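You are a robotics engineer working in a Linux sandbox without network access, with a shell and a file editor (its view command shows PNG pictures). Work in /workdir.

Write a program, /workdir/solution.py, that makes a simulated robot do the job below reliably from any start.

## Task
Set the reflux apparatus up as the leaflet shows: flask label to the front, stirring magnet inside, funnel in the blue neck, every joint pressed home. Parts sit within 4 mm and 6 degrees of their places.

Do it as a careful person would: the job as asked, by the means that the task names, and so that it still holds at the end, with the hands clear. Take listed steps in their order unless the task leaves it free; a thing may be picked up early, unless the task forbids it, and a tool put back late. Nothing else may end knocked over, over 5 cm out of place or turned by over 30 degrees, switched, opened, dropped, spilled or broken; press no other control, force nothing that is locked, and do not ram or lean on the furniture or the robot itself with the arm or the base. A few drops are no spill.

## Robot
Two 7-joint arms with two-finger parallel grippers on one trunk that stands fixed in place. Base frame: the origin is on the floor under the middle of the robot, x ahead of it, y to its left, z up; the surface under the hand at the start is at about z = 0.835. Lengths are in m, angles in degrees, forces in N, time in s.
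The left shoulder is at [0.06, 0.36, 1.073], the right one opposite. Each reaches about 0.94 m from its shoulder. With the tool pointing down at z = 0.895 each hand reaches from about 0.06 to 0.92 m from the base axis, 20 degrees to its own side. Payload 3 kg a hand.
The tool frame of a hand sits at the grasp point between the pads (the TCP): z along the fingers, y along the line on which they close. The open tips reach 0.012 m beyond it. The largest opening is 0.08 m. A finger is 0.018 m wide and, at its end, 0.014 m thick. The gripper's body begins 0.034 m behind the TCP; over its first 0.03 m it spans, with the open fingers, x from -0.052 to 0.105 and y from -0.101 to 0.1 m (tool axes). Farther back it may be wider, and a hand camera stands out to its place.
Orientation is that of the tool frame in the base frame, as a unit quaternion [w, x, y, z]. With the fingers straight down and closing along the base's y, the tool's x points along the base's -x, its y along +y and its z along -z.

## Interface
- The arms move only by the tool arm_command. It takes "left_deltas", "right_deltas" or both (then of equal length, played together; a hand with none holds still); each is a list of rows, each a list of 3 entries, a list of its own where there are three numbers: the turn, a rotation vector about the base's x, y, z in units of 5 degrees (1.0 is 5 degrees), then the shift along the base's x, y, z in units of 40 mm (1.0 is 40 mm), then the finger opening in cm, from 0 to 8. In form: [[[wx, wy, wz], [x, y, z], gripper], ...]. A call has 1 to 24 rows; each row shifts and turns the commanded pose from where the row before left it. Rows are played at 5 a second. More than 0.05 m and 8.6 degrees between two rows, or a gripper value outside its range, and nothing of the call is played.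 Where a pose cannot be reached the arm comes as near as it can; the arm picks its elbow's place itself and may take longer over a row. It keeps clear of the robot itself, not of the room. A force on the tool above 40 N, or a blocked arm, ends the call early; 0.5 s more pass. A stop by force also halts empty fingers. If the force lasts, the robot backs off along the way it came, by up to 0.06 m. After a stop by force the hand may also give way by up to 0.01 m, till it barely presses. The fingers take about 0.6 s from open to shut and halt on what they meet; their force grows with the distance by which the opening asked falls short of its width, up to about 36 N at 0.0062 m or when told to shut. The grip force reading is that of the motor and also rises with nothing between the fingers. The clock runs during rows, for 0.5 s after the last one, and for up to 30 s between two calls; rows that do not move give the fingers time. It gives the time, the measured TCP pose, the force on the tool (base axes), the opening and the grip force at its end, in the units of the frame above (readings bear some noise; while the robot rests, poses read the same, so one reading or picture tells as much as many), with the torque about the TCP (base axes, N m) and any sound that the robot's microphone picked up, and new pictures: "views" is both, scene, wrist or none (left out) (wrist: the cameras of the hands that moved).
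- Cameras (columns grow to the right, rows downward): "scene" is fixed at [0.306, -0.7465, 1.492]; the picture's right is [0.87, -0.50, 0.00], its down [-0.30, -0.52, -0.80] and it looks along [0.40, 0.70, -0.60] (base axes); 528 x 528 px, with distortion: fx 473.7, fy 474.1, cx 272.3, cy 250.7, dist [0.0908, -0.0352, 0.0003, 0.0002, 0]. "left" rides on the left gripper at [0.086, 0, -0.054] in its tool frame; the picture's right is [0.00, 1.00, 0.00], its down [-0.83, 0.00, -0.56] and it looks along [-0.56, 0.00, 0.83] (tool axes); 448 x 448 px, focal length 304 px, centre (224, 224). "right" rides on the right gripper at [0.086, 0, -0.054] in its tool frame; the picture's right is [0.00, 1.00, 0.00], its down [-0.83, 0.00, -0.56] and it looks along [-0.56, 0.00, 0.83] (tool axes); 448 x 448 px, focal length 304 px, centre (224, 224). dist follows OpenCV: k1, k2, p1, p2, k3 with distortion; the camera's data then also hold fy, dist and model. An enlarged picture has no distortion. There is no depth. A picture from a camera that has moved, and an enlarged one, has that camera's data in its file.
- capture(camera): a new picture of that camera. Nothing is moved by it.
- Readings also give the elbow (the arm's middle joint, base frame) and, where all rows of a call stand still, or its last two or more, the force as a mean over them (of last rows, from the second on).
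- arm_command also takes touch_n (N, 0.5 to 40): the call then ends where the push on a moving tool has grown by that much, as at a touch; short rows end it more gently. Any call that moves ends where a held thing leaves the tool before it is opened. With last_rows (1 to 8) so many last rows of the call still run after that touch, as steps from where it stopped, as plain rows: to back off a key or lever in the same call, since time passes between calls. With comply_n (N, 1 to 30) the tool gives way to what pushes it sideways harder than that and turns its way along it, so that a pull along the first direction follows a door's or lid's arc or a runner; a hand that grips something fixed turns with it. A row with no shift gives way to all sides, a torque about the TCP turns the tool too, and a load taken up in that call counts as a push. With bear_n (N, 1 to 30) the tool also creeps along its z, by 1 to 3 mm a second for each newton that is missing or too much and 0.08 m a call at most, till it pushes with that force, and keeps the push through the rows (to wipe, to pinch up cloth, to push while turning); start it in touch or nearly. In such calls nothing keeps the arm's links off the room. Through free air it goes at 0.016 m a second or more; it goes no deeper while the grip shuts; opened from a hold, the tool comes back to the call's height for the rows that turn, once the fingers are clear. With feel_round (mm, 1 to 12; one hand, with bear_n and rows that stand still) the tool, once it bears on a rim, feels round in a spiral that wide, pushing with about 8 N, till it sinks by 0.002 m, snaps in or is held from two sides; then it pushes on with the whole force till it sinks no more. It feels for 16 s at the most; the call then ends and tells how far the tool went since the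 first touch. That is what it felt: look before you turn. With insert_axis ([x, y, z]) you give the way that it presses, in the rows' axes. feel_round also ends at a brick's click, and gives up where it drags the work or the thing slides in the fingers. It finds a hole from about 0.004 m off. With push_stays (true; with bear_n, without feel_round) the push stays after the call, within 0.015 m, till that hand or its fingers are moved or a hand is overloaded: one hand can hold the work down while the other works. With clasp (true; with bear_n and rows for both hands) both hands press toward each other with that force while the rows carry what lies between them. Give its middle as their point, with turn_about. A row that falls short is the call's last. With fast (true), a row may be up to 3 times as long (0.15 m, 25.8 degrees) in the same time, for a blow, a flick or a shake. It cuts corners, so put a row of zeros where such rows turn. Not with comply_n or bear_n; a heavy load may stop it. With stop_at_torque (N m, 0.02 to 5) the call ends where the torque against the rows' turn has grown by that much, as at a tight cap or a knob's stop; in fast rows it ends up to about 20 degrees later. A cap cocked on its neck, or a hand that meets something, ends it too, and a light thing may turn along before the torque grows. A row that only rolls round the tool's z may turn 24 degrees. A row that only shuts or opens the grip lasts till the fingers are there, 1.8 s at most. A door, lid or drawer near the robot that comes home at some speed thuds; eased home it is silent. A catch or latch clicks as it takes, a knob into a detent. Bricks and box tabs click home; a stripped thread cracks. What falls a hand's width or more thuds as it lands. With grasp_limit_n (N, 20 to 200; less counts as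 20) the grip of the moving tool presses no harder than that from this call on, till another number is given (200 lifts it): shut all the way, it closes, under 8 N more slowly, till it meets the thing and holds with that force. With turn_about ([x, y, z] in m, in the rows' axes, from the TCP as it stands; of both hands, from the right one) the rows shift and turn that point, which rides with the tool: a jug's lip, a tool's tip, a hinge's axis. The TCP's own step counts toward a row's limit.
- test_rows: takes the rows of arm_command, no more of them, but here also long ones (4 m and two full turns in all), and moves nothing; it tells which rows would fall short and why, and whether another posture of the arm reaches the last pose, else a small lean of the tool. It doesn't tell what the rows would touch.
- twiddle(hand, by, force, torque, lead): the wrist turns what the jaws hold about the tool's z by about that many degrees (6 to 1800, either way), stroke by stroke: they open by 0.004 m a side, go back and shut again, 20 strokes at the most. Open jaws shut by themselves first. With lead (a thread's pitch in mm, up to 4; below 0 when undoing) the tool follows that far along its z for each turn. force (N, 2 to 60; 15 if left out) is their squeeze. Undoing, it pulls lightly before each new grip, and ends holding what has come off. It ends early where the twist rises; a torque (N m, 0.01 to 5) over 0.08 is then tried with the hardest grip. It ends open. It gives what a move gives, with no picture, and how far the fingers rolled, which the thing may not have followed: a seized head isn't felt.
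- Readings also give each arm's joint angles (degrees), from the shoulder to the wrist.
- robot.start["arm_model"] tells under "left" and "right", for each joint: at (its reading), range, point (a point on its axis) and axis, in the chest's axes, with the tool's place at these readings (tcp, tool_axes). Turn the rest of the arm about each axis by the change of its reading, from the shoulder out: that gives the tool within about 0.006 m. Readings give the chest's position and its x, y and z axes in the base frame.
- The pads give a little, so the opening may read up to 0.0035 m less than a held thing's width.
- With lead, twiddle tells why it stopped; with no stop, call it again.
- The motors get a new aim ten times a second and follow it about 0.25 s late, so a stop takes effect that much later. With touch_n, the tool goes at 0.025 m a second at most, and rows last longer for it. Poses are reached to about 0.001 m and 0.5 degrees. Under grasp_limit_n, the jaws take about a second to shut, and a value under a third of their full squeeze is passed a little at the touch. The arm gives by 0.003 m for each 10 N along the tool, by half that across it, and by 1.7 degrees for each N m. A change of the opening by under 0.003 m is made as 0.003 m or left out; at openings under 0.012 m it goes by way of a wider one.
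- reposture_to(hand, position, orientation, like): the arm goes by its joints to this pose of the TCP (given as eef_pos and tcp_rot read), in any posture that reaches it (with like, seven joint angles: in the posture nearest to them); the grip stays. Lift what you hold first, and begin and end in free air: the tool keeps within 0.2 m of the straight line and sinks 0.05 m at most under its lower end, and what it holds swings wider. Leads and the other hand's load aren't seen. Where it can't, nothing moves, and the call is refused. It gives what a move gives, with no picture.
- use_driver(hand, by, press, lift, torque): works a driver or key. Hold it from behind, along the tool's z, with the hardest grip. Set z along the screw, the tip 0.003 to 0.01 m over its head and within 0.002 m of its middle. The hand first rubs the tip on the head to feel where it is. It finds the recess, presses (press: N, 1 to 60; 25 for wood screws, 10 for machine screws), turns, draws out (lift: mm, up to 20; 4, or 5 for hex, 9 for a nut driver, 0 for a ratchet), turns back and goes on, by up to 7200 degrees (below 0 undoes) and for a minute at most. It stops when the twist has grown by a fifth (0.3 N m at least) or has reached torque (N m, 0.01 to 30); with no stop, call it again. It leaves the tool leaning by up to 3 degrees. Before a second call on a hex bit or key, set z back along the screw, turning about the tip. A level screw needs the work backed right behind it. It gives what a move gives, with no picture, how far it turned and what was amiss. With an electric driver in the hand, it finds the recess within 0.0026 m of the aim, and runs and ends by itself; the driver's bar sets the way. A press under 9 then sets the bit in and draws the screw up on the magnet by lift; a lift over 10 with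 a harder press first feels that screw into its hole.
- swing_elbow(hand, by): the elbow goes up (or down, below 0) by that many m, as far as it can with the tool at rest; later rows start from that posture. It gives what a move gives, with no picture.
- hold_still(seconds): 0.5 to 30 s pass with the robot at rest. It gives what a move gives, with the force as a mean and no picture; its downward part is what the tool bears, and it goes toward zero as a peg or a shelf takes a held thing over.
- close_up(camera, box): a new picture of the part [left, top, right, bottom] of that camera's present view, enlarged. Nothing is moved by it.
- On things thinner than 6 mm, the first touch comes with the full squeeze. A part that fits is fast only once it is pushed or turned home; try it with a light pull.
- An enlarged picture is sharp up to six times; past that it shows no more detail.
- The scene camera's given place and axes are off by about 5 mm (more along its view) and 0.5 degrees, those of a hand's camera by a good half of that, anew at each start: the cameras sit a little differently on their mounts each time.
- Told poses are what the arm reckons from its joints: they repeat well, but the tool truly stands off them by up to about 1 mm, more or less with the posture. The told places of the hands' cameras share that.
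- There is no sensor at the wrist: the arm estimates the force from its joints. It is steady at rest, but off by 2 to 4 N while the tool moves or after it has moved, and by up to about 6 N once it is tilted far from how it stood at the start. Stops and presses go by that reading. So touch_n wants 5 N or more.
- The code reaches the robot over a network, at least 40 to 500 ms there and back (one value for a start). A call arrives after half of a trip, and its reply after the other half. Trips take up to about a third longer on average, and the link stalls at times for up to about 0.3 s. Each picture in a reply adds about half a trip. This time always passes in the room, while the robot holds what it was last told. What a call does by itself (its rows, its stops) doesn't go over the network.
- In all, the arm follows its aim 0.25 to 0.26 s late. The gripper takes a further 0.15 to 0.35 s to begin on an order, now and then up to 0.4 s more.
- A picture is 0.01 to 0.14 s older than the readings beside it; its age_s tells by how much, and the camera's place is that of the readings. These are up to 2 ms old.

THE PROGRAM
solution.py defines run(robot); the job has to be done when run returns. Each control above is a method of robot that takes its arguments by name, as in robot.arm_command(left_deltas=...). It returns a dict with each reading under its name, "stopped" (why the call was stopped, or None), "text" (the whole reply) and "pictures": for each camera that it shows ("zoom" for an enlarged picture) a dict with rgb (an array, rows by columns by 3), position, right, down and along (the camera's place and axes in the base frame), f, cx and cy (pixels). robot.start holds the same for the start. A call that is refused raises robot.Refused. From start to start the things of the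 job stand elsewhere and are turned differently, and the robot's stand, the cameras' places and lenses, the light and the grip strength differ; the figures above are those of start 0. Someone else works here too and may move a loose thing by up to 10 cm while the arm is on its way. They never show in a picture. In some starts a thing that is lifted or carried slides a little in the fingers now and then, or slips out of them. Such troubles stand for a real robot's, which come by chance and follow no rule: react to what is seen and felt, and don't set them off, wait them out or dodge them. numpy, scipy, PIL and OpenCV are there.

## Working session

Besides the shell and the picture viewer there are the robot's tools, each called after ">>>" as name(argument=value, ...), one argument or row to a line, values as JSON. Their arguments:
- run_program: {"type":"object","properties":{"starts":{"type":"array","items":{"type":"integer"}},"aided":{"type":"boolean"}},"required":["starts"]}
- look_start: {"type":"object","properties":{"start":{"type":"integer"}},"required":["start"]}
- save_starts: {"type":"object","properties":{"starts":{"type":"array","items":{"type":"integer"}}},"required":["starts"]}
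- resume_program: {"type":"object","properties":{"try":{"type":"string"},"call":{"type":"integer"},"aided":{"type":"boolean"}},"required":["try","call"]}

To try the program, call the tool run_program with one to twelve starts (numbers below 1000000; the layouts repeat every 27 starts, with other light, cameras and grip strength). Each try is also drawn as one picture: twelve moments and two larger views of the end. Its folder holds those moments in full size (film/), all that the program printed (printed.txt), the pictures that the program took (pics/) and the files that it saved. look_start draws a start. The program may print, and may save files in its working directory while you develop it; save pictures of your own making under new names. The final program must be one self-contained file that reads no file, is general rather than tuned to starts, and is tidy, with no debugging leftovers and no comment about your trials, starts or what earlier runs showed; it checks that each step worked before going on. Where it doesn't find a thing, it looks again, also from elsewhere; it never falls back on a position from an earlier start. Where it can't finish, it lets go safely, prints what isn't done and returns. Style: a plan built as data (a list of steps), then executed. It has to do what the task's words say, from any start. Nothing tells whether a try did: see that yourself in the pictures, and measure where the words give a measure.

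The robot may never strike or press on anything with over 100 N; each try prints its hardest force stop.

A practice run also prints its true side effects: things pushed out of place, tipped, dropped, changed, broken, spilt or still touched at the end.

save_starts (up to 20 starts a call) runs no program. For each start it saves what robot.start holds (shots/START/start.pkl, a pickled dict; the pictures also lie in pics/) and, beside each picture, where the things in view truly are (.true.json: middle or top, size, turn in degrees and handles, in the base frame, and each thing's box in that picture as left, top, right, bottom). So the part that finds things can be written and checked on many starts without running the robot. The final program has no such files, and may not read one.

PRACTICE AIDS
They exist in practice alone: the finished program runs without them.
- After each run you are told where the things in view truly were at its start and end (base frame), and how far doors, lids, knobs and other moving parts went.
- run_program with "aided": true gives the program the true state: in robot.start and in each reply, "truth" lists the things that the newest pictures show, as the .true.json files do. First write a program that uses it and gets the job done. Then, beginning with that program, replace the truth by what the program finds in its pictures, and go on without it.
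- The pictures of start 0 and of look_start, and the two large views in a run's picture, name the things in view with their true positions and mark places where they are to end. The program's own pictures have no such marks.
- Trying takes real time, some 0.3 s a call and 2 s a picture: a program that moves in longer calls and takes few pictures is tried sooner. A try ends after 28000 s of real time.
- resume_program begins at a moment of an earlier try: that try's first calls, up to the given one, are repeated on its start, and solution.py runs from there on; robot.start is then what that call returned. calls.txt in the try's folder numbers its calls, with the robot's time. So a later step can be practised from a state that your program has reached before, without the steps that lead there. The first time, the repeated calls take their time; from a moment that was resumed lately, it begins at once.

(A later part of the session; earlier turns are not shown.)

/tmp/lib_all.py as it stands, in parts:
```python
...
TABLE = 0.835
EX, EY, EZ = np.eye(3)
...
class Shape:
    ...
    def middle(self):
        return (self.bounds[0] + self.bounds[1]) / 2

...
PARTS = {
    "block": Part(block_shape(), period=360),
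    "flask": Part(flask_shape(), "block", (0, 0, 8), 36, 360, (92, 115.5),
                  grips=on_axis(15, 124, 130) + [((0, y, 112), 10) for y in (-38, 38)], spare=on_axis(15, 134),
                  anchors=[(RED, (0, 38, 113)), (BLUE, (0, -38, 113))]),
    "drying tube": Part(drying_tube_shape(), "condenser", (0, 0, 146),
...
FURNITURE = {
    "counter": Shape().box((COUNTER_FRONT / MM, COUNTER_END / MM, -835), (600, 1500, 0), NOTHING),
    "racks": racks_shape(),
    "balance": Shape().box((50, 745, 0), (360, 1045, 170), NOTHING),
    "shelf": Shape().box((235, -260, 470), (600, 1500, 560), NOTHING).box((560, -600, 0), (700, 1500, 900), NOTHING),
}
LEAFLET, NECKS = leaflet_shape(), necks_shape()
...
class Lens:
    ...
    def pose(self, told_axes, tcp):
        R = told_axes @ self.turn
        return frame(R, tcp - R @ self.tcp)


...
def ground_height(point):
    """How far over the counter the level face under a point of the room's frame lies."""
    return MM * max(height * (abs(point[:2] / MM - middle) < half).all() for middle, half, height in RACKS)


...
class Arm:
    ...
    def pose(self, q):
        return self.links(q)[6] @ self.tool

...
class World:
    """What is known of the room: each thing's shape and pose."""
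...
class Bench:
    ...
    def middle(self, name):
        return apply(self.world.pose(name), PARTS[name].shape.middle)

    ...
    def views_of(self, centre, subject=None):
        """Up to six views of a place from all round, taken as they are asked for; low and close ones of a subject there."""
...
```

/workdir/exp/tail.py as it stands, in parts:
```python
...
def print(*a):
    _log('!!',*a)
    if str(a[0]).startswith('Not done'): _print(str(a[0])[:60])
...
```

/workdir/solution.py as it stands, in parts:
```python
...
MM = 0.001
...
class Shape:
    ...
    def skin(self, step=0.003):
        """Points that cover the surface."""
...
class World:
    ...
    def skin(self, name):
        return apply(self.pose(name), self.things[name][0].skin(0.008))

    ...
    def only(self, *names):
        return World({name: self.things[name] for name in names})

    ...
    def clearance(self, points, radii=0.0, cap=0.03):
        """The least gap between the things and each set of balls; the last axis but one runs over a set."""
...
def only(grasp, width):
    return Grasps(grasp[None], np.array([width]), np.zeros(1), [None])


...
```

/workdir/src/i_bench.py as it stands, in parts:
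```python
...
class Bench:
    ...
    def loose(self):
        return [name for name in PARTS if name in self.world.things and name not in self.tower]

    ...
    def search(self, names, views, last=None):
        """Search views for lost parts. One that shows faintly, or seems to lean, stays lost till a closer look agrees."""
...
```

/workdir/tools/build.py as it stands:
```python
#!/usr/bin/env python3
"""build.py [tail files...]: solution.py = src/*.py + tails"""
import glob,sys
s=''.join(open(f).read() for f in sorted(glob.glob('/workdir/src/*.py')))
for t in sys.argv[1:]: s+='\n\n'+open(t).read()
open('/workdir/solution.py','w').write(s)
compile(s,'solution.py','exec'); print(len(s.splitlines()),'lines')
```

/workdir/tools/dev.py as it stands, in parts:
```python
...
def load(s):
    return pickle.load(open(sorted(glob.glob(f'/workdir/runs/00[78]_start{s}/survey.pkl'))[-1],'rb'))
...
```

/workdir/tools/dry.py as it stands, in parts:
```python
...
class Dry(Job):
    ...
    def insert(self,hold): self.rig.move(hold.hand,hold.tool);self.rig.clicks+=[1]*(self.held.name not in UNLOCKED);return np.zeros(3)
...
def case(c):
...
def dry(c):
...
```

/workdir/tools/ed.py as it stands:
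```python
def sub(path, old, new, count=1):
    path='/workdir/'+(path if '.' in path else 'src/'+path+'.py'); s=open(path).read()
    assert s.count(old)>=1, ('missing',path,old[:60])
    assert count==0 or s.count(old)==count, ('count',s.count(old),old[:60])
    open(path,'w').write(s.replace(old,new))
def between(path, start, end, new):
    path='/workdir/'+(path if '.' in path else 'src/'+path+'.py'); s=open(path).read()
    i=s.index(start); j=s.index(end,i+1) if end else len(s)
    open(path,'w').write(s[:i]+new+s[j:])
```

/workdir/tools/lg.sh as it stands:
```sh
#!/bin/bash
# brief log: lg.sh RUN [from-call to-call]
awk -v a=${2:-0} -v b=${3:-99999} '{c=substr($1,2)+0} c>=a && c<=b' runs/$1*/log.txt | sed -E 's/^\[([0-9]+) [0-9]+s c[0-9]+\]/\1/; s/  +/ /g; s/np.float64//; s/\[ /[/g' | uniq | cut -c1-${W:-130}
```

```bash
cd /workdir && cat /tmp/rec.py | head -12; python3 /tmp/rec.py 048_start101 462 500 | cut -c1-170 | head -14; W=130 tools/lg.sh 048_start101 754 1400 | grep -vE " gw |refit|host|held" | cut -c1-120 | head -30; sed -n 66,92p src/h_rig.py
```

```text
import pickle,sys,numpy as np
np.set_printoptions(precision=3,suppress=True,linewidth=200)
f=open('/workdir/runs/%s/rec.pkl'%sys.argv[1],'rb');a,b=int(sys.argv[2]),int(sys.argv[3])
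while True:
    try: c,h,aim,tool,q,F,M,rest=pickle.load(f)
    except EOFError: break
    if a<=c<=b: print(c,h[0],tool[:3,3],'z',tool[:3,2].round(2),'x',tool[:3,0].round(2),'F',F.round(1),q.round().astype(int))
469 r [ 0.681 -0.221  1.022] z [-0.51  0.86 -0.05] x [ 0.03 -0.04 -1.  ] F [ 2.2  1.5 16.2] [ -14   51   13   71   59  114 -126]
476 l [ 0.596 -0.152  1.097] z [ 0.37 -0.68 -0.63] x [-0.56 -0.71  0.43] F [1.8 0.6 1.3] [ 38  19  10 105  55  12  57]
482 l [ 0.677 -0.091  1.072] z [-0.   -0.96 -0.27] x [ 0.   -0.27  0.96] F [ 2.6  2.8 -1.2] [10 32 21 92 81 53 62]
486 r [ 0.682 -0.221  1.02 ] z [-0.51  0.86 -0.06] x [ 0.03 -0.05 -1.  ] F [ 1.5  0.4 12. ] [ -14   51   13   70   59  114 -126]
488 l [ 0.677 -0.091  1.072] z [-0.   -0.96 -0.27] x [ 0.   -0.27  0.96] F [ 2.5  2.9 -1.2] [10 32 21 92 81 53 62]
494 l [ 0.596 -0.152  1.097] z [ 0.37 -0.68 -0.63] x [-0.56 -0.7   0.43] F [1.7 2.1 1.4] [ 36  19  11 105  54  12  58]
498 r [ 0.682 -0.221  1.02 ] z [-0.51  0.86 -0.06] x [ 0.03 -0.05 -1.  ] F [ 1.1  1.4 11.3] [ -14   51   13   70   59  114 -126]
500 l [ 0.596 -0.152  1.097] z [ 0.37 -0.68 -0.63] x [-0.56 -0.7   0.43] F [1.8 2.  1.5] [ 36  19  11 105  54  12  58]
754 STOP arm_command stopped in row 3 ( TOUCH {'right': [0.5, 0.7, -1.5]}
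755 felt tip-seat [2.7 -3.2 20.3] 10.4d
756 HEARD pop
756 felt tip-seat [0.4 -4.2 10.2] 14.2d
757 !! Trouble the adaptor does not go into the flask
1148 lined right tilt91 cost0.21 keyNone open40
1151 sunk tip-seat [0.1 -0.2 23.7] 0.2d w18.5
1153 inserted tip-seat [0. 0.3 2.3] 1.6d
1160 HEARD snap
1161 pressed [1] locked 1 {'adaptor', 'flask'} tip-seat [-0.2 1.3 -0.6] 0.6d
1186 HEARD snap
1187 pressed [1] locked 2 {'adaptor', 'flask'} 
1189 press_again flask True
1189 STEP sleeve onto the adaptor
1189 take sleeve right tilt0 cost0.26 key(False, 46, 0) open40
1226 lined right tilt0 cost0.30 keyNone open38
1231 sunk tip-seat [-0.1 -0.2 9.8] 0.3d w19.6
1232 inserted tip-seat [0.1 0.2 1.4] 0.3d
1240 HEARD snap
1241 pressed [1] locked 3 set() tip-seat [-0.3 0.1 -0. ] 0.2d
1244 STEP stem thermometer through the sleeve
1244 take thermometer left tilt29 cost0.06 key(False, 9, 0) open26
1301 lined left tilt30 cost0.11 keyNone open27
1304 sunk tip-seat [-0.1 -0. 130.6] 0.2d w5.3
1308 inserted tip-seat [0.1 -0.3 0.9] 0.2d
1317 HEARD snap, pop, pop
1318 pressed [1, -1, -1] locked 2 set() tip-seat [0.2 -0.1 -0.5] 0.1d
1345 HEARD snap
1346 pressed [1] locked 3 {'adaptor', 'sleeve', 'thermometer', 'flask'} 
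1348 press_again flask True
    def body(self, hand):
        """One arm and its hand as things to keep clear of."""
        return {hand + " arm": (Balls(*self.arms[hand].balls(self.joints(hand))), np.eye(4)),
                hand + " hand": (hand_shape(2 * round(self.width(hand) / MM / 2)), self.tool(hand))}

    def move(self, hand, goal, step=0.02, rest=0, gently=0.0, **options):
        """Move the tool in a straight line, by so far in a row, and then rest for some rows. Gives the last reply.

        gently: how much of the way's end to take in very short rows.
        """
        start = self.aim[hand]
        distance, angle = separation(start, goal)
        slow = min(gently / (distance + 1e-9), 0.9)
        counts = int(max(1, np.ceil(distance / step), np.ceil(angle / (200 * step)))), int(np.ceil(slow * distance / (1.5 * MM)))
        spin = np.degrees(rotvec(goal[:3, :3] @ start[:3, :3].T)) / 5
        shift = (goal[:3, 3] - start[:3, 3]) / 0.04
        rows = [[(spin * share / count).tolist(), (shift * share / count).tolist(), self.jaws[hand] * 100]
                for share, count in zip((1 - slow, slow), counts) for _ in range(count)] + self.still(hand) * rest
        for first in range(0, len(rows), 24):
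            reply = self.call("arm_command", **{hand + "_deltas": rows[first:first + 24]}, **options)
            if reply["stopped"]:
                self.aim[hand] = self.tool(hand)
                return reply
        self.aim[hand] = goal
        return reply

    def still(self, hand):
```

```bash
cd /workdir && grep -n "def search_nearby" -A60 src/i_bench.py && grep -n "def search\b" -A40 src/i_bench.py; grep -n "def ground_height" -A25 src/*.py; cat /tmp/d4.py
```

```text
131:    def search_nearby(self):
132-        """Look for each lost part round the place where it last was. Those whose place it has taken are lost in turn."""
133-        for name in (name for name in PARTS if name in self.lost and name in self.world.things):
134-            last, views = self.world.pose(name), []
135-            for view in self.views_of(self.middle(name) * (1, 1, 0) + (TABLE + 0.03) * EZ):
136-                views.append(view)
137-                if len(views) in (3, 6):
138-                    self.search([name], views, last)
139-                if name not in self.lost:
140-                    self.lost |= {other for other in self.loose()
141-                                  if other != name and self.world.only(other).clearance(self.world.skin(name)) < -6 * MM}
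142-                    break
143-
144-    def find_lost(self):
145-        """Look for the lost parts nearby, and then all over the counter. What is not found is struck off."""
146-        self.search_nearby()
147-        if self.lost:
148-            self.world = self.world.without(*(self.lost - {"block"}))
149-            self.search([name for name in PARTS if name in self.lost], list(self.views_of_all()))
150-            self.search_nearby()
151-            self.world, self.lost = self.world.without(*(self.lost - {"block"})), self.lost & {"block"}
152-
153-    def find(self, name):
154-        """Make sure that the block and a part are known."""
155-        self.lost |= {name, "block"} - set(self.world.things) - {self.held and self.held.name}
156-        self.find_lost()
157-        if self.lost or not (self.held or name in self.world.things):
158-            raise Trouble(f"the {'block' if self.lost else name} is not to be found")
159-
160-    def free_hands(self):
161-        return [hand for hand in HANDS if not (self.held and self.held.hand == hand)]
162-
163-    def views_of(self, centre, subject=None):
164-        """Up to six views of a place from all round, taken as they are asked for; low and close ones of a subject there."""
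165-        hand = max(self.free_hands(), key=lambda hand: SIDE[hand] * centre[1])
166-        if not self.held:
167-            self.park(OTHER[hand])
168-        self.rig.grip(hand, OPEN)
169-        world, taken = self.around(hand), []
170-        points, screens = centre + 0.03 * np.array([EX, EY, EZ, -EX, -EY]), screens_for(subject, world.without(*self.lost))
171-        elevations = (20, 35) if subject else (45, 65)
172-        costs, bearings, tools, q = self.planner.viewpoints(hand, points, world, screens, (0.28, 0.34), elevations)
173-        while len(taken) < 6 and len(costs) and np.isfinite(costs.min()):
174-            crowding = sum(ramp(abs(wrap(bearings - bearing)), 110, 0) for bearing in taken)
175-            k = np.argmin(costs + 3 * crowding + 0.004 * abs(q - self.rig.joints(hand)).max(1))
176-            costs[abs(q - q[k]).max(1) < 25] = np.inf
177-            with contextlib.suppress(NoWay):
178-                self.go(hand, tools[k], q[k])
179-                taken.append(bearings[k])
180-                yield self.rig.look(hand, centre, 0.085) if subject else self.rig.look(hand)
181-
182-    def views_of_all(self):
183-        """Views of the whole counter, each from a little beside the survey's station."""
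184-        for hand in self.free_hands():
185-            if not self.held:
186-                self.park(OTHER[hand])
187-            self.rig.grip(hand, OPEN)
188-            for station in STATIONS[hand]:
189-                station = shifted(station, self.planner.rng.uniform(-0.03, 0.03, 3))
190-                if self.around(hand).hand_gap(station[None], OPEN)[0] > 0.018:
191-                    with contextlib.suppress(NoWay):
116:    def search(self, names, views, last=None):
117-        """Search views for lost parts. One that shows faintly, or seems to lean, stays lost till a closer look agrees."""
118-        search = Search(views, self.world.without(*names, *(self.tower if "block" in names else ())))
119-        for name in names:
120-            known = self.world.pose(name) if name in self.world.things else None
121-            fit, merit = search.block(known) if name == "block" else search.part(name, last)
122-            again = known is not None and alike(PARTS[name], fit.pose, known, 0.025)
123-            settled = last is not None or at_rest(name, fit.pose, self.world) is not None
124-            if (merit > SURE and settled) or (again and merit > FAINT and fit.quality > SURE):
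125-                self.lost.discard(name)
126-            if name not in self.lost or (merit > FAINT and known is None):
127-                self.put(name, fit.pose)
128-                search.world.put(name, fit.pose)
129-                search.explain(name)
130-
131-    def search_nearby(self):
132-        """Look for each lost part round the place where it last was. Those whose place it has taken are lost in turn."""
133-        for name in (name for name in PARTS if name in self.lost and name in self.world.things):
134-            last, views = self.world.pose(name), []
135-            for view in self.views_of(self.middle(name) * (1, 1, 0) + (TABLE + 0.03) * EZ):
136-                views.append(view)
137-                if len(views) in (3, 6):
138-                    self.search([name], views, last)
139-                if name not in self.lost:
140-                    self.lost |= {other for other in self.loose()
141-                                  if other != name and self.world.only(other).clearance(self.world.skin(name)) < -6 * MM}
142-                    break
143-
144-    def find_lost(self):
145-        """Look for the lost parts nearby, and then all over the counter. What is not found is struck off."""
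146-        self.search_nearby()
147-        if self.lost:
148-            self.world = self.world.without(*(self.lost - {"block"}))
149-            self.search([name for name in PARTS if name in self.lost], list(self.views_of_all()))
150-            self.search_nearby()
151-            self.world, self.lost = self.world.without(*(self.lost - {"block"})), self.lost & {"block"}
152-
153-    def find(self, name):
154-        """Make sure that the block and a part are known."""
155-        self.lost |= {name, "block"} - set(self.world.things) - {self.held and self.held.name}
156-        self.find_lost()
src/d_find.py:177:def ground_height(point):
src/d_find.py-178-    """How far over the counter the level face under a point of the room's frame lies."""
src/d_find.py-179-    return MM * max(height * (abs(point[:2] / MM - middle) < half).all() for middle, half, height in RACKS)
src/d_find.py-180-
src/d_find.py-181-
src/d_find.py-182-class Search:
src/d_find.py-183-    """The search for things in a set of views, in a world of things that are known already."""
src/d_find.py-184-
src/d_find.py-185-    def __init__(self, views, world):
src/d_find.py-186-        self.views, self.world = views, world
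src/d_find.py-187-        self.tints = [Tints(view, world.things) for view in views]
src/d_find.py-188-        self.rng = np.random.default_rng(1)
src/d_find.py-189-        for name in world.things:
src/d_find.py-190-            if name in PARTS:
src/d_find.py-191-                self.explain(name)
src/d_find.py-192-
src/d_find.py-193-    def explain(self, name):
src/d_find.py-194-        shape, T = self.world.things[name]
src/d_find.py-195-        own = {*shape.cones[:, 9], *(box[2] for box in shape.boxes), *([BLUE] if name == "block" else [])}
src/d_find.py-196-        for tints in self.tints:
src/d_find.py-197-            tints.explain(shape, T, own)
src/d_find.py-198-
src/d_find.py-199-    def near(self, point, border=-30):
src/d_find.py-200-        """The views that have this point in them, the nearest first."""
src/d_find.py-201-        return sorted((t for t in self.tints if t.view.sees(np.array([point]), border=border, screened=False)[0]),
src/d_find.py-202-                      key=lambda t: norm(t.view.eye - point))
import sys
sys.argv=['x']
exec(open('/workdir/tools/dry.py').read())
d=pickle.load(open('/workdir/runs/048_start101/search_56.pkl','rb'))
W=World({n:(PARTS[n].shape if n in PARTS else FURNITURE.get(n,LEAFLET),T) for n,T in d['poses'].items()})
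j,k=case('048_start101/ck_132.pkl');j.world=W;j.lost={'funnel'}
print(W.pose('racks')[:3,3],TABLE)
for h in (0.03,0.045):
    print(h,len(list(j.views_of(j.middle('funnel')*(1,1,0)+(TABLE+h)*EZ))))
```

```bash
cd /workdir && grep -n "ground_height" src/*.py; grep -n "^RACKS" -A6 src/*.py; grep -n "views_of(" src/*.py; sed -n 60,115p src/i_bench.py
```

```text
src/d_find.py:177:def ground_height(point):
src/d_find.py:291:                drops = level * (poses[..., 2, 3] + feet[:, None] - room[2] - ground_height(anchor - room))
src/d_find.py:447:    drop = apply(T, part.shape.skin(0.005))[:, 2].min() - room[2] - ground_height(middle - room)
src/b_parts.py:165:RACKS = (((0, 0), (22, 130), 28), ((110, 0), (30, 120), 33), ((110, 590), (70, 22), 50))
src/b_parts.py-166-RACK_HOLES = ([(0, y, 7.2, 28) for y in (0, 50, 100)]
src/b_parts.py-167-              + [(110, -80, 7.2, 33), (110, 0, 12, 33), (110, 80, 7.2, 33), (151, 591, 3.6, 50), (70, 591, 2.4, 50)])
src/b_parts.py-168-COUNTER_FRONT, COUNTER_END = -87 * MM, -206 * MM
src/b_parts.py-169-
src/b_parts.py-170-
src/b_parts.py-171-def racks_shape():
src/i_bench.py:135:            for view in self.views_of(self.middle(name) * (1, 1, 0) + (TABLE + 0.03) * EZ):
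src/i_bench.py:163:    def views_of(self, centre, subject=None):
src/j_job.py:456:            views = itertools.islice(self.views_of(apply(self.world.pose("flask"), 0.075 * EZ), "flask"), 3)

    def around(self, hand):
        """All that a hand has to keep clear of."""
        world = self.world.joined(self.rig.body(OTHER[hand]))
        return world.plus(self.held.name, self.held_pose()) if self.held and self.held.hand != hand else world

    def go(self, hand, tool, q):
        """Take a hand, and what it holds, to a pose with about this posture."""
        load = None
        if self.held and self.held.hand == hand:
            skin = PARTS[self.held.name].shape.skin(0.008)
            load = apply(inverse(self.held.grasp), skin[::1 + len(skin) // 200])
        path = self.planner.route(hand, self.rig.joints(hand), self.rig.arms[hand].follow(q, tool)[0],
                                  self.around(hand).joined(TRUNK), self.rig.width(hand), load)
        if path is None:
            raise NoWay(f"the {hand} hand finds no free way")
        self.rig.travel(hand, path, tool)
        self.rig.move(hand, tool)

    def reach(self, hand, tool):
        """Take a hand to a pose in its easiest posture."""
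        (q,), (cost,) = self.planner.postures(hand, self.around(hand), tool[None])
        if not np.isfinite(cost):
            raise NoWay(f"the {hand} hand cannot reach a pose")
        self.go(hand, tool, q)

    def park(self, hand):
        """Take a hand out of the way; the other one goes first where it bars that."""
        if separation(self.rig.tool(hand), PARK[hand])[0] > 0.02:
            try:
                self.reach(hand, PARK[hand])
            except NoWay:
                self.reach(OTHER[hand], PARK[OTHER[hand]])
                self.reach(hand, PARK[hand])

    def survey(self):
        """Look over the whole counter, set the cameras right and find the room and the parts."""
        views, close_ups = [], {hand: [] for hand in HANDS}
        for hand, stations in STATIONS.items():
            self.rig.move(OTHER[hand], PARK[OTHER[hand]], 0.04)
            for k, station in enumerate(stations):
                self.rig.move(hand, station, 0.04, rest=1)
                views.append((hand, self.rig.look(hand)))
                close_ups[hand] += [self.rig.look(hand, box=box) for box in FINGER_BOXES if k in (1, 2)]
        self.rig.move(hand, PARK[hand], 0.04)
        self.rig.calibrate(views, close_ups)
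        views = [view for _, view in views]
        racks = Search(views, World()).racks()
        if racks.quality < 0.3:
            raise Trouble("the racks are not to be seen")
        self.world = World({name: (shape, racks.pose) for name, shape in FURNITURE.items()})
        self.world.things["leaflet"] = (LEAFLET, Search(views, self.world).leaflet().pose)
        self.lost = set(PARTS)
        self.search(list(PARTS), views)
        self.find_lost()
```

```bash
cd /workdir && python3 - <<'E'
import sys; sys.path.insert(0,'/workdir/tools')
from ed import *
sub('i_bench','''            last, views = self.world.pose(name), []
            for view in self.views_of(self.middle(name) * (1, 1, 0) + (TABLE + 0.03) * EZ):
''','''            last, middle, views = self.world.pose(name), self.middle(name), []
            height = max(0.03, ground_height(middle - self.world.pose("racks")[:3, 3]) + 0.017)
            for view in self.views_of(middle * (1, 1, 0) + (TABLE + height) * EZ):
''')
E
cat > /tmp/d5.py <<'E'
import sys
sys.argv=['x']
exec(open('/workdir/tools/dry.py').read())
d=pickle.load(open('/workdir/runs/048_start101/search_56.pkl','rb'))
W=World({n:(PARTS[n].shape if n in PARTS else FURNITURE.get(n,LEAFLET),T) for n,T in d['poses'].items()})
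for name in PARTS:
    if name not in W.things: continue
    j,k=case('048_start101/ck_132.pkl');j.world=W;j.lost={name}
    m=j.middle(name)
    h=max(0.03,ground_height(m-W.pose('racks')[:3,3])+0.017)
    print(name,np.round(m,3),round(h,3),len(list(j.views_of(m*(1,1,0)+(TABLE+h)*EZ))),flush=True)
E
python3 tools/build.py exp/tail.py; OMP_NUM_THREADS=1 timeout 300 python3 -W ignore /tmp/d5.py
```

```text
3227 lines
block [ 0.833 -0.078  0.864] 0.03 6
flask [ 0.68  -0.002  0.904] 0.03 6
drying tube [ 0.688 -0.464  0.847] 0.03 6
thermometer [0.775 0.15  0.926] 0.067 6
bung [ 0.699 -0.172  0.847] 0.03 6
stopper [ 0.831 -0.547  0.846] 0.03 6
sleeve [ 0.637 -0.491  0.871] 0.045 6
condenser [ 0.572 -0.461  0.849] 0.03 6
funnel [ 0.733 -0.36   0.919] 0.05 6
adaptor [ 0.837 -0.224  0.846] 0.03 6
dial [0.71  0.19  0.852] 0.03 6
magnet [ 0.625 -0.541  0.869] 0.045 6
```

```bash
cd /workdir && grep -n "def viewpoints" -A45 src/*.py | cut -c1-190; grep -n "def screens_for" -A14 src/*.py | cut -c1-190
```

```text
src/g_plan.py:383:    def viewpoints(self, hand, points, world, screens, distances, elevations):
src/g_plan.py-384-        """Tool poses from which the hand's camera sees the points: costs, bearings, poses and postures."""
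src/g_plan.py-385-        target, cameras, bearings, costs = np.mean(points, 0), [], [], []
src/g_plan.py-386-        for bearing, elevation in itertools.product(range(0, 360, 15), elevations):
src/g_plan.py-387-            R = turn(EZ, bearing) @ turn(EY, elevation) @ axes_from(EX, -EY)
src/g_plan.py-388-            eye = target - distances[0] * R[:, 2]
src/g_plan.py-389-            unseen = np.mean(first_hits(screens, eye, unit(points - eye)) < norm(points - eye) - 4 * MM)
src/g_plan.py-390-            behind = target + R[:, 2] * (target[2] - TABLE) / -R[2, 2]
src/g_plan.py-391-            glare = elevation < 10 or not on_counter(world, behind) or np.min(first_hits(
src/g_plan.py-392-                [world.things[name] for name in ("leaflet", "balance", "racks")], target, R[None, :, 2])) < 9
src/g_plan.py-393-            if unseen < 0.5:
src/g_plan.py-394-                for distance, roll in itertools.product(distances, (0, 45, -45, 90, -90, 135, -135, 180)):
src/g_plan.py-395-                    cameras.append(frame(R @ turn(EZ, roll), target - distance * R[:, 2]))
src/g_plan.py-396-                    bearings.append(bearing)
src/g_plan.py-397-                    costs.append(4 * unseen + 0.5 * glare + 2 * (distance - distances[0]))
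src/g_plan.py-398-        tools = np.reshape(cameras, (-1, 4, 4)) @ inverse(MOUNT)
src/g_plan.py-399-        gap = world.joined(TRUNK).hand_gap(tools, 0.08)
src/g_plan.py-400-        k = np.flatnonzero(gap > 0.018)
src/g_plan.py-401-        q, strain = self.postures(hand, world, tools[k])
src/g_plan.py-402-        fine = np.isfinite(strain)
src/g_plan.py-403-        return (np.array(costs)[k] + strain)[fine], np.array(bearings)[k][fine], tools[k][fine], q[fine]
src/g_plan.py-404-
src/g_plan.py-405-    def view_sets(self, hand, q_now, points, world, screens, pointer, barred):
src/g_plan.py-406-        """Pairs of viewpoints that look from well apart, the best first.
src/g_plan.py-407-
src/g_plan.py-408-        pointer: None, or one more point that each of them should see, with the things that may hide it;
src/g_plan.py-409-        barred: a list, which may grow meanwhile, of postures to which there is no way.
src/g_plan.py-410-        """
src/g_plan.py-411-        costs, bearings, tools, q = self.viewpoints(hand, points, world, screens, (0.24, 0.31), (5, 20, 35, 50))
src/g_plan.py-412-        if pointer and len(tools):
src/g_plan.py-413-            costs = costs + 0.8 * hidden(pointer[1], pointer[0], (tools @ MOUNT)[:, :3, 3])
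src/g_plan.py-414-        k = np.argsort(costs + 0.002 * abs(q - q_now).max(1))[:400]
src/g_plan.py-415-        costs, bearings, tools, q = costs[k], bearings[k], tools[k], q[k]
src/g_plan.py-416-        apart = abs(np.sin(np.radians(bearings[:, None] - bearings)))
src/g_plan.py-417-        total = (costs[:, None] + costs + 2.5 * (1 - apart) + 0.004 * abs(q[:, None] - q).max(2)
src/g_plan.py-418-                 + 0.002 * abs(q - q_now).max(1)[:, None] + np.where(apart < 0.45, np.inf, 0))
src/g_plan.py-419-        for _ in range(12):
src/g_plan.py-420-            for posture in barred:
src/g_plan.py-421-                near = abs(q - posture).max(1) < 35
src/g_plan.py-422-                total[near], total[:, near] = np.inf, np.inf
src/g_plan.py-423-            if not np.isfinite(total).any():
src/g_plan.py-424-                return
src/g_plan.py-425-            i, j = np.unravel_index(total.argmin(), total.shape)
src/g_plan.py-426-            yield [(tools[i], q[i]), (tools[j], q[j])]
src/g_plan.py-427-            total[np.ix_(abs(q - q[i]).max(1) < 40, abs(q - q[j]).max(1) < 40)] = np.inf
src/g_plan.py-428-
src/d_find.py:456:def screens_for(name, world):
src/d_find.py-457-    return [thing for other, thing in world.things.items() if other not in (name, "counter", "shelf")]
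src/d_find.py-458-
src/d_find.py-459-
src/d_find.py-460-def fit_part(name, T, views, world, shift, tilt=None):
src/d_find.py-461-    """Fit a part near a pose, free in all directions."""
src/d_find.py-462-    shape = PARTS[name].shape
src/d_find.py-463-    tilt = tilt or min(1.3 * np.degrees(shift / shape.extent), 14)
src/d_find.py-464-    return fit_pose(shape, T, views, shift, [tilt, tilt, roll_error(name, tilt)], screens_for(name, world),
src/d_find.py-465-                    T[:3, :3], shape.middle * EZ)
src/d_find.py-466-
src/d_find.py-467-
src/d_find.py-468-def fit_resting(name, T, views, world, shift):
src/d_find.py-469-    """Fit a part that keeps its height and its tilt."""
src/d_find.py-470-    shape, axes = PARTS[name].shape, axes_from(T[:3, 2], EZ)
```

```bash
cd /workdir && python3 - <<'E'
import sys; sys.path.insert(0,'/workdir/tools')
from ed import *
sub('i_bench','''                if name not in self.lost:
                    self.lost |= {other for other in self.loose()
                                  if other != name and self.world.only(other).clearance(self.world.skin(name)) < -6 * MM}
                    break
''','''                if name not in self.lost:
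                    break
            if len(views) in (2, 4, 5):
                self.search([name], views, last)
            if name not in self.lost:
                self.lost |= {other for other in self.loose()
                              if other != name and self.world.only(other).clearance(self.world.skin(name)) < -6 * MM}
''')
E
sed -n 131,148p src/i_bench.py
python3 tools/build.py; rm -f resume.txt
python3 - <<'E'
import ast,re,collections,builtins
s=open('/workdir/solution.py').read()
t=ast.parse(s)
print('max line',max(map(len,s.splitlines())))
names=collections.Counter(re.findall(r'[A-Za-z_]\w*',s))
for n in ast.walk(t):
    if isinstance(n,(ast.FunctionDef,ast.ClassDef)) and names[n.name]<2 and not n.name.startswith('__'): print('unused def',n.name)
for n in t.body:
    if isinstance(n,ast.Assign):
        for x in ast.walk(n.targets[0]):
            if isinstance(x,ast.Name) and names[x.id]<2: print('unused const',x.id)
    if isinstance(n,(ast.Import,ast.ImportFrom)):
        for a in n.names:
            if names[(a.asname or a.name).split('.')[0]]<2: print('unused import',a.name)
E
grep -n -i -E "open\(|pickle|truth|debug|trial|earlier run|start [0-9]|TODO|XXX|np\.load|imwrite|\.save" solution.py; grep -n "print(" solution.py; sed -n 1,40p solution.py; tail -75 solution.py
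```

```text
    def search_nearby(self):
        """Look for each lost part round the place where it last was. Those whose place it has taken are lost in turn."""
        for name in (name for name in PARTS if name in self.lost and name in self.world.things):
            last, middle, views = self.world.pose(name), self.middle(name), []
            height = max(0.03, ground_height(middle - self.world.pose("racks")[:3, 3]) + 0.017)
            for view in self.views_of(middle * (1, 1, 0) + (TABLE + height) * EZ):
                views.append(view)
                if len(views) in (3, 6):
                    self.search([name], views, last)
                if name not in self.lost:
                    break
            if len(views) in (2, 4, 5):
                self.search([name], views, last)
            if name not in self.lost:
                self.lost |= {other for other in self.loose()
                              if other != name and self.world.only(other).clearance(self.world.skin(name)) < -6 * MM}

    def find_lost(self):
3114 lines
max line 130
1717:            todo = np.flatnonzero(opening == 0)
1720:                poses, openings = shifted(tools[k[todo]], share * way[todo]), grasps.widths[k[todo]] + margin
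1721:                free = above.hand_gap(poses, openings, 4 * MM) > np.minimum(gap[todo], room) - 0.1 * MM
1723:                todo = todo[free]
1724:            away[todo], opening[todo] = way[todo], grasps.widths[k[todo]] + margin
3111:            print(f"Not done, because {trouble}: " + "; ".join(step.text for step in left))
"""Sets a reflux apparatus up with two arms.

The parts are found by fitting models of their shapes to the pictures of the hands' cameras. One hand carries each part
over its host, the other hand's camera measures how it stands there, and it is pressed in till its joint snaps. A joint
that is heard to pop is pressed again. PLAN, at the end of the file, lists the steps.
"""
import collections
import contextlib
import copy
import functools
import itertools
import re

import cv2
import numpy as np
from scipy import ndimage
from scipy.optimize import least_squares
from scipy.spatial.transform import Rotation

# ---------------------------------------------------------------- frames

MM = 0.001
TABLE = 0.835
EX, EY, EZ = np.eye(3)
DOWN = np.diag([-1.0, 1.0, -1.0])
HANDS = ("left", "right")
OTHER = {"left": "right", "right": "left"}
SIDE = {"left": 1.0, "right": -1.0}


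def dot(a, b):
    return np.einsum("...i,...i", a, b)


def cross(a, b):
    a, b, first, second = np.asarray(a), np.asarray(b), [1, 2, 0], [2, 0, 1]
    return a.take(first, -1) * b.take(second, -1) - a.take(second, -1) * b.take(first, -1)


def norm(v):
                self.lost.add(name)
                raise Trouble("the fingers missed the block's rim")
            for tool in stroke.tools[[0, -1]]:
                self.rig.move(hand, shifted(tool, -3 * MM * EZ), 0.008)
            moved = self.rig.tool(hand) @ inverse(stroke.tools[0]) @ before
            self.put(name, frame(axes_from(EZ, moved[:3, 0]), (*moved[:2, 3], before[2, 3])))
        finally:
            self.rig.relax(hand, self.rig.tool(hand))
            self.rig.grip(hand, RIM_OPENING)
            self.rig.move(hand, backed(self.rig.aim[hand], HOVER))
        self.confirm(hand, name, 5 * MM)

    def attempt(self, step):
        """Carry a step out, starting over after each trouble. Gives the last trouble if it was not done."""
        for _ in range(step.tries):
            try:
                self.check_grip()
                if self.held and self.held.name != step.part:
                    self.put_down()
                if step.part:
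                    self.find(step.part)
                return step.action(self, *filter(None, [step.part]))
            except SETBACKS as trouble:
                last = trouble
        return last

    def withdraw(self):
        """Put down what is held, and take the hands away."""
        with contextlib.suppress(*SETBACKS):
            self.check_grip()
            if self.held:
                self.put_down()
        if self.held:
            hand = self.held.hand
            self.creep(hand, shifted(self.rig.aim[hand], (TABLE - self.rig.aim[hand][2, 3]) * EZ), 0)
            self.rig.grip(hand, self.held.width + WIDE)
            self.rig.move(hand, backed(self.rig.aim[hand], HOVER), 0.01)
            self.held = None
        for hand in HANDS:
            with contextlib.suppress(*SETBACKS):
                self.park(hand)


Step = collections.namedtuple("Step", "text action part tries vital", defaults=(None, 8, True))
PLAN = [
    Step("find the parts", Job.survey, tries=3),
    Step("set the heating block up", Job.set_up, "block"),
    Step("flask into the block, label to the front", Job.install, "flask"),
    Step("dial thermometer into the block's well", Job.stand_in, "dial"),
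    Step("stirring magnet into the flask", Job.drop_in, "magnet"),
    Step("adaptor into the red neck", Job.install, "adaptor"),
    Step("sleeve onto the adaptor", Job.install, "sleeve"),
    Step("stem thermometer through the sleeve", Job.install, "thermometer"),
    Step("flask set straight for the tall parts", Job.square_up, tries=1, vital=False),
    Step("funnel into the blue neck", Job.install, "funnel"),
    Step("stopper into the funnel", Job.install, "stopper"),
    Step("condenser into the middle neck", Job.install, "condenser"),
    Step("drying tube onto the condenser", Job.install, "drying tube"),
    Step("bung into the drying tube", Job.install, "bung"),
    Step("label still to the front", Job.square_up, tries=2, vital=False),
    Step("every joint pressed home", Job.secure_all, tries=3),
]
ORDER = [step.part for step in PLAN if step.part not in (None, "block")]


def run(robot):
    job = Job(robot)
    for k, step in enumerate(PLAN):
        trouble = job.attempt(step)
        if trouble:
            left = PLAN[k:] if step.vital else [step]
            print(f"Not done, because {trouble}: " + "; ".join(step.text for step in left))
            if step.vital:
                break
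    job.withdraw()
```

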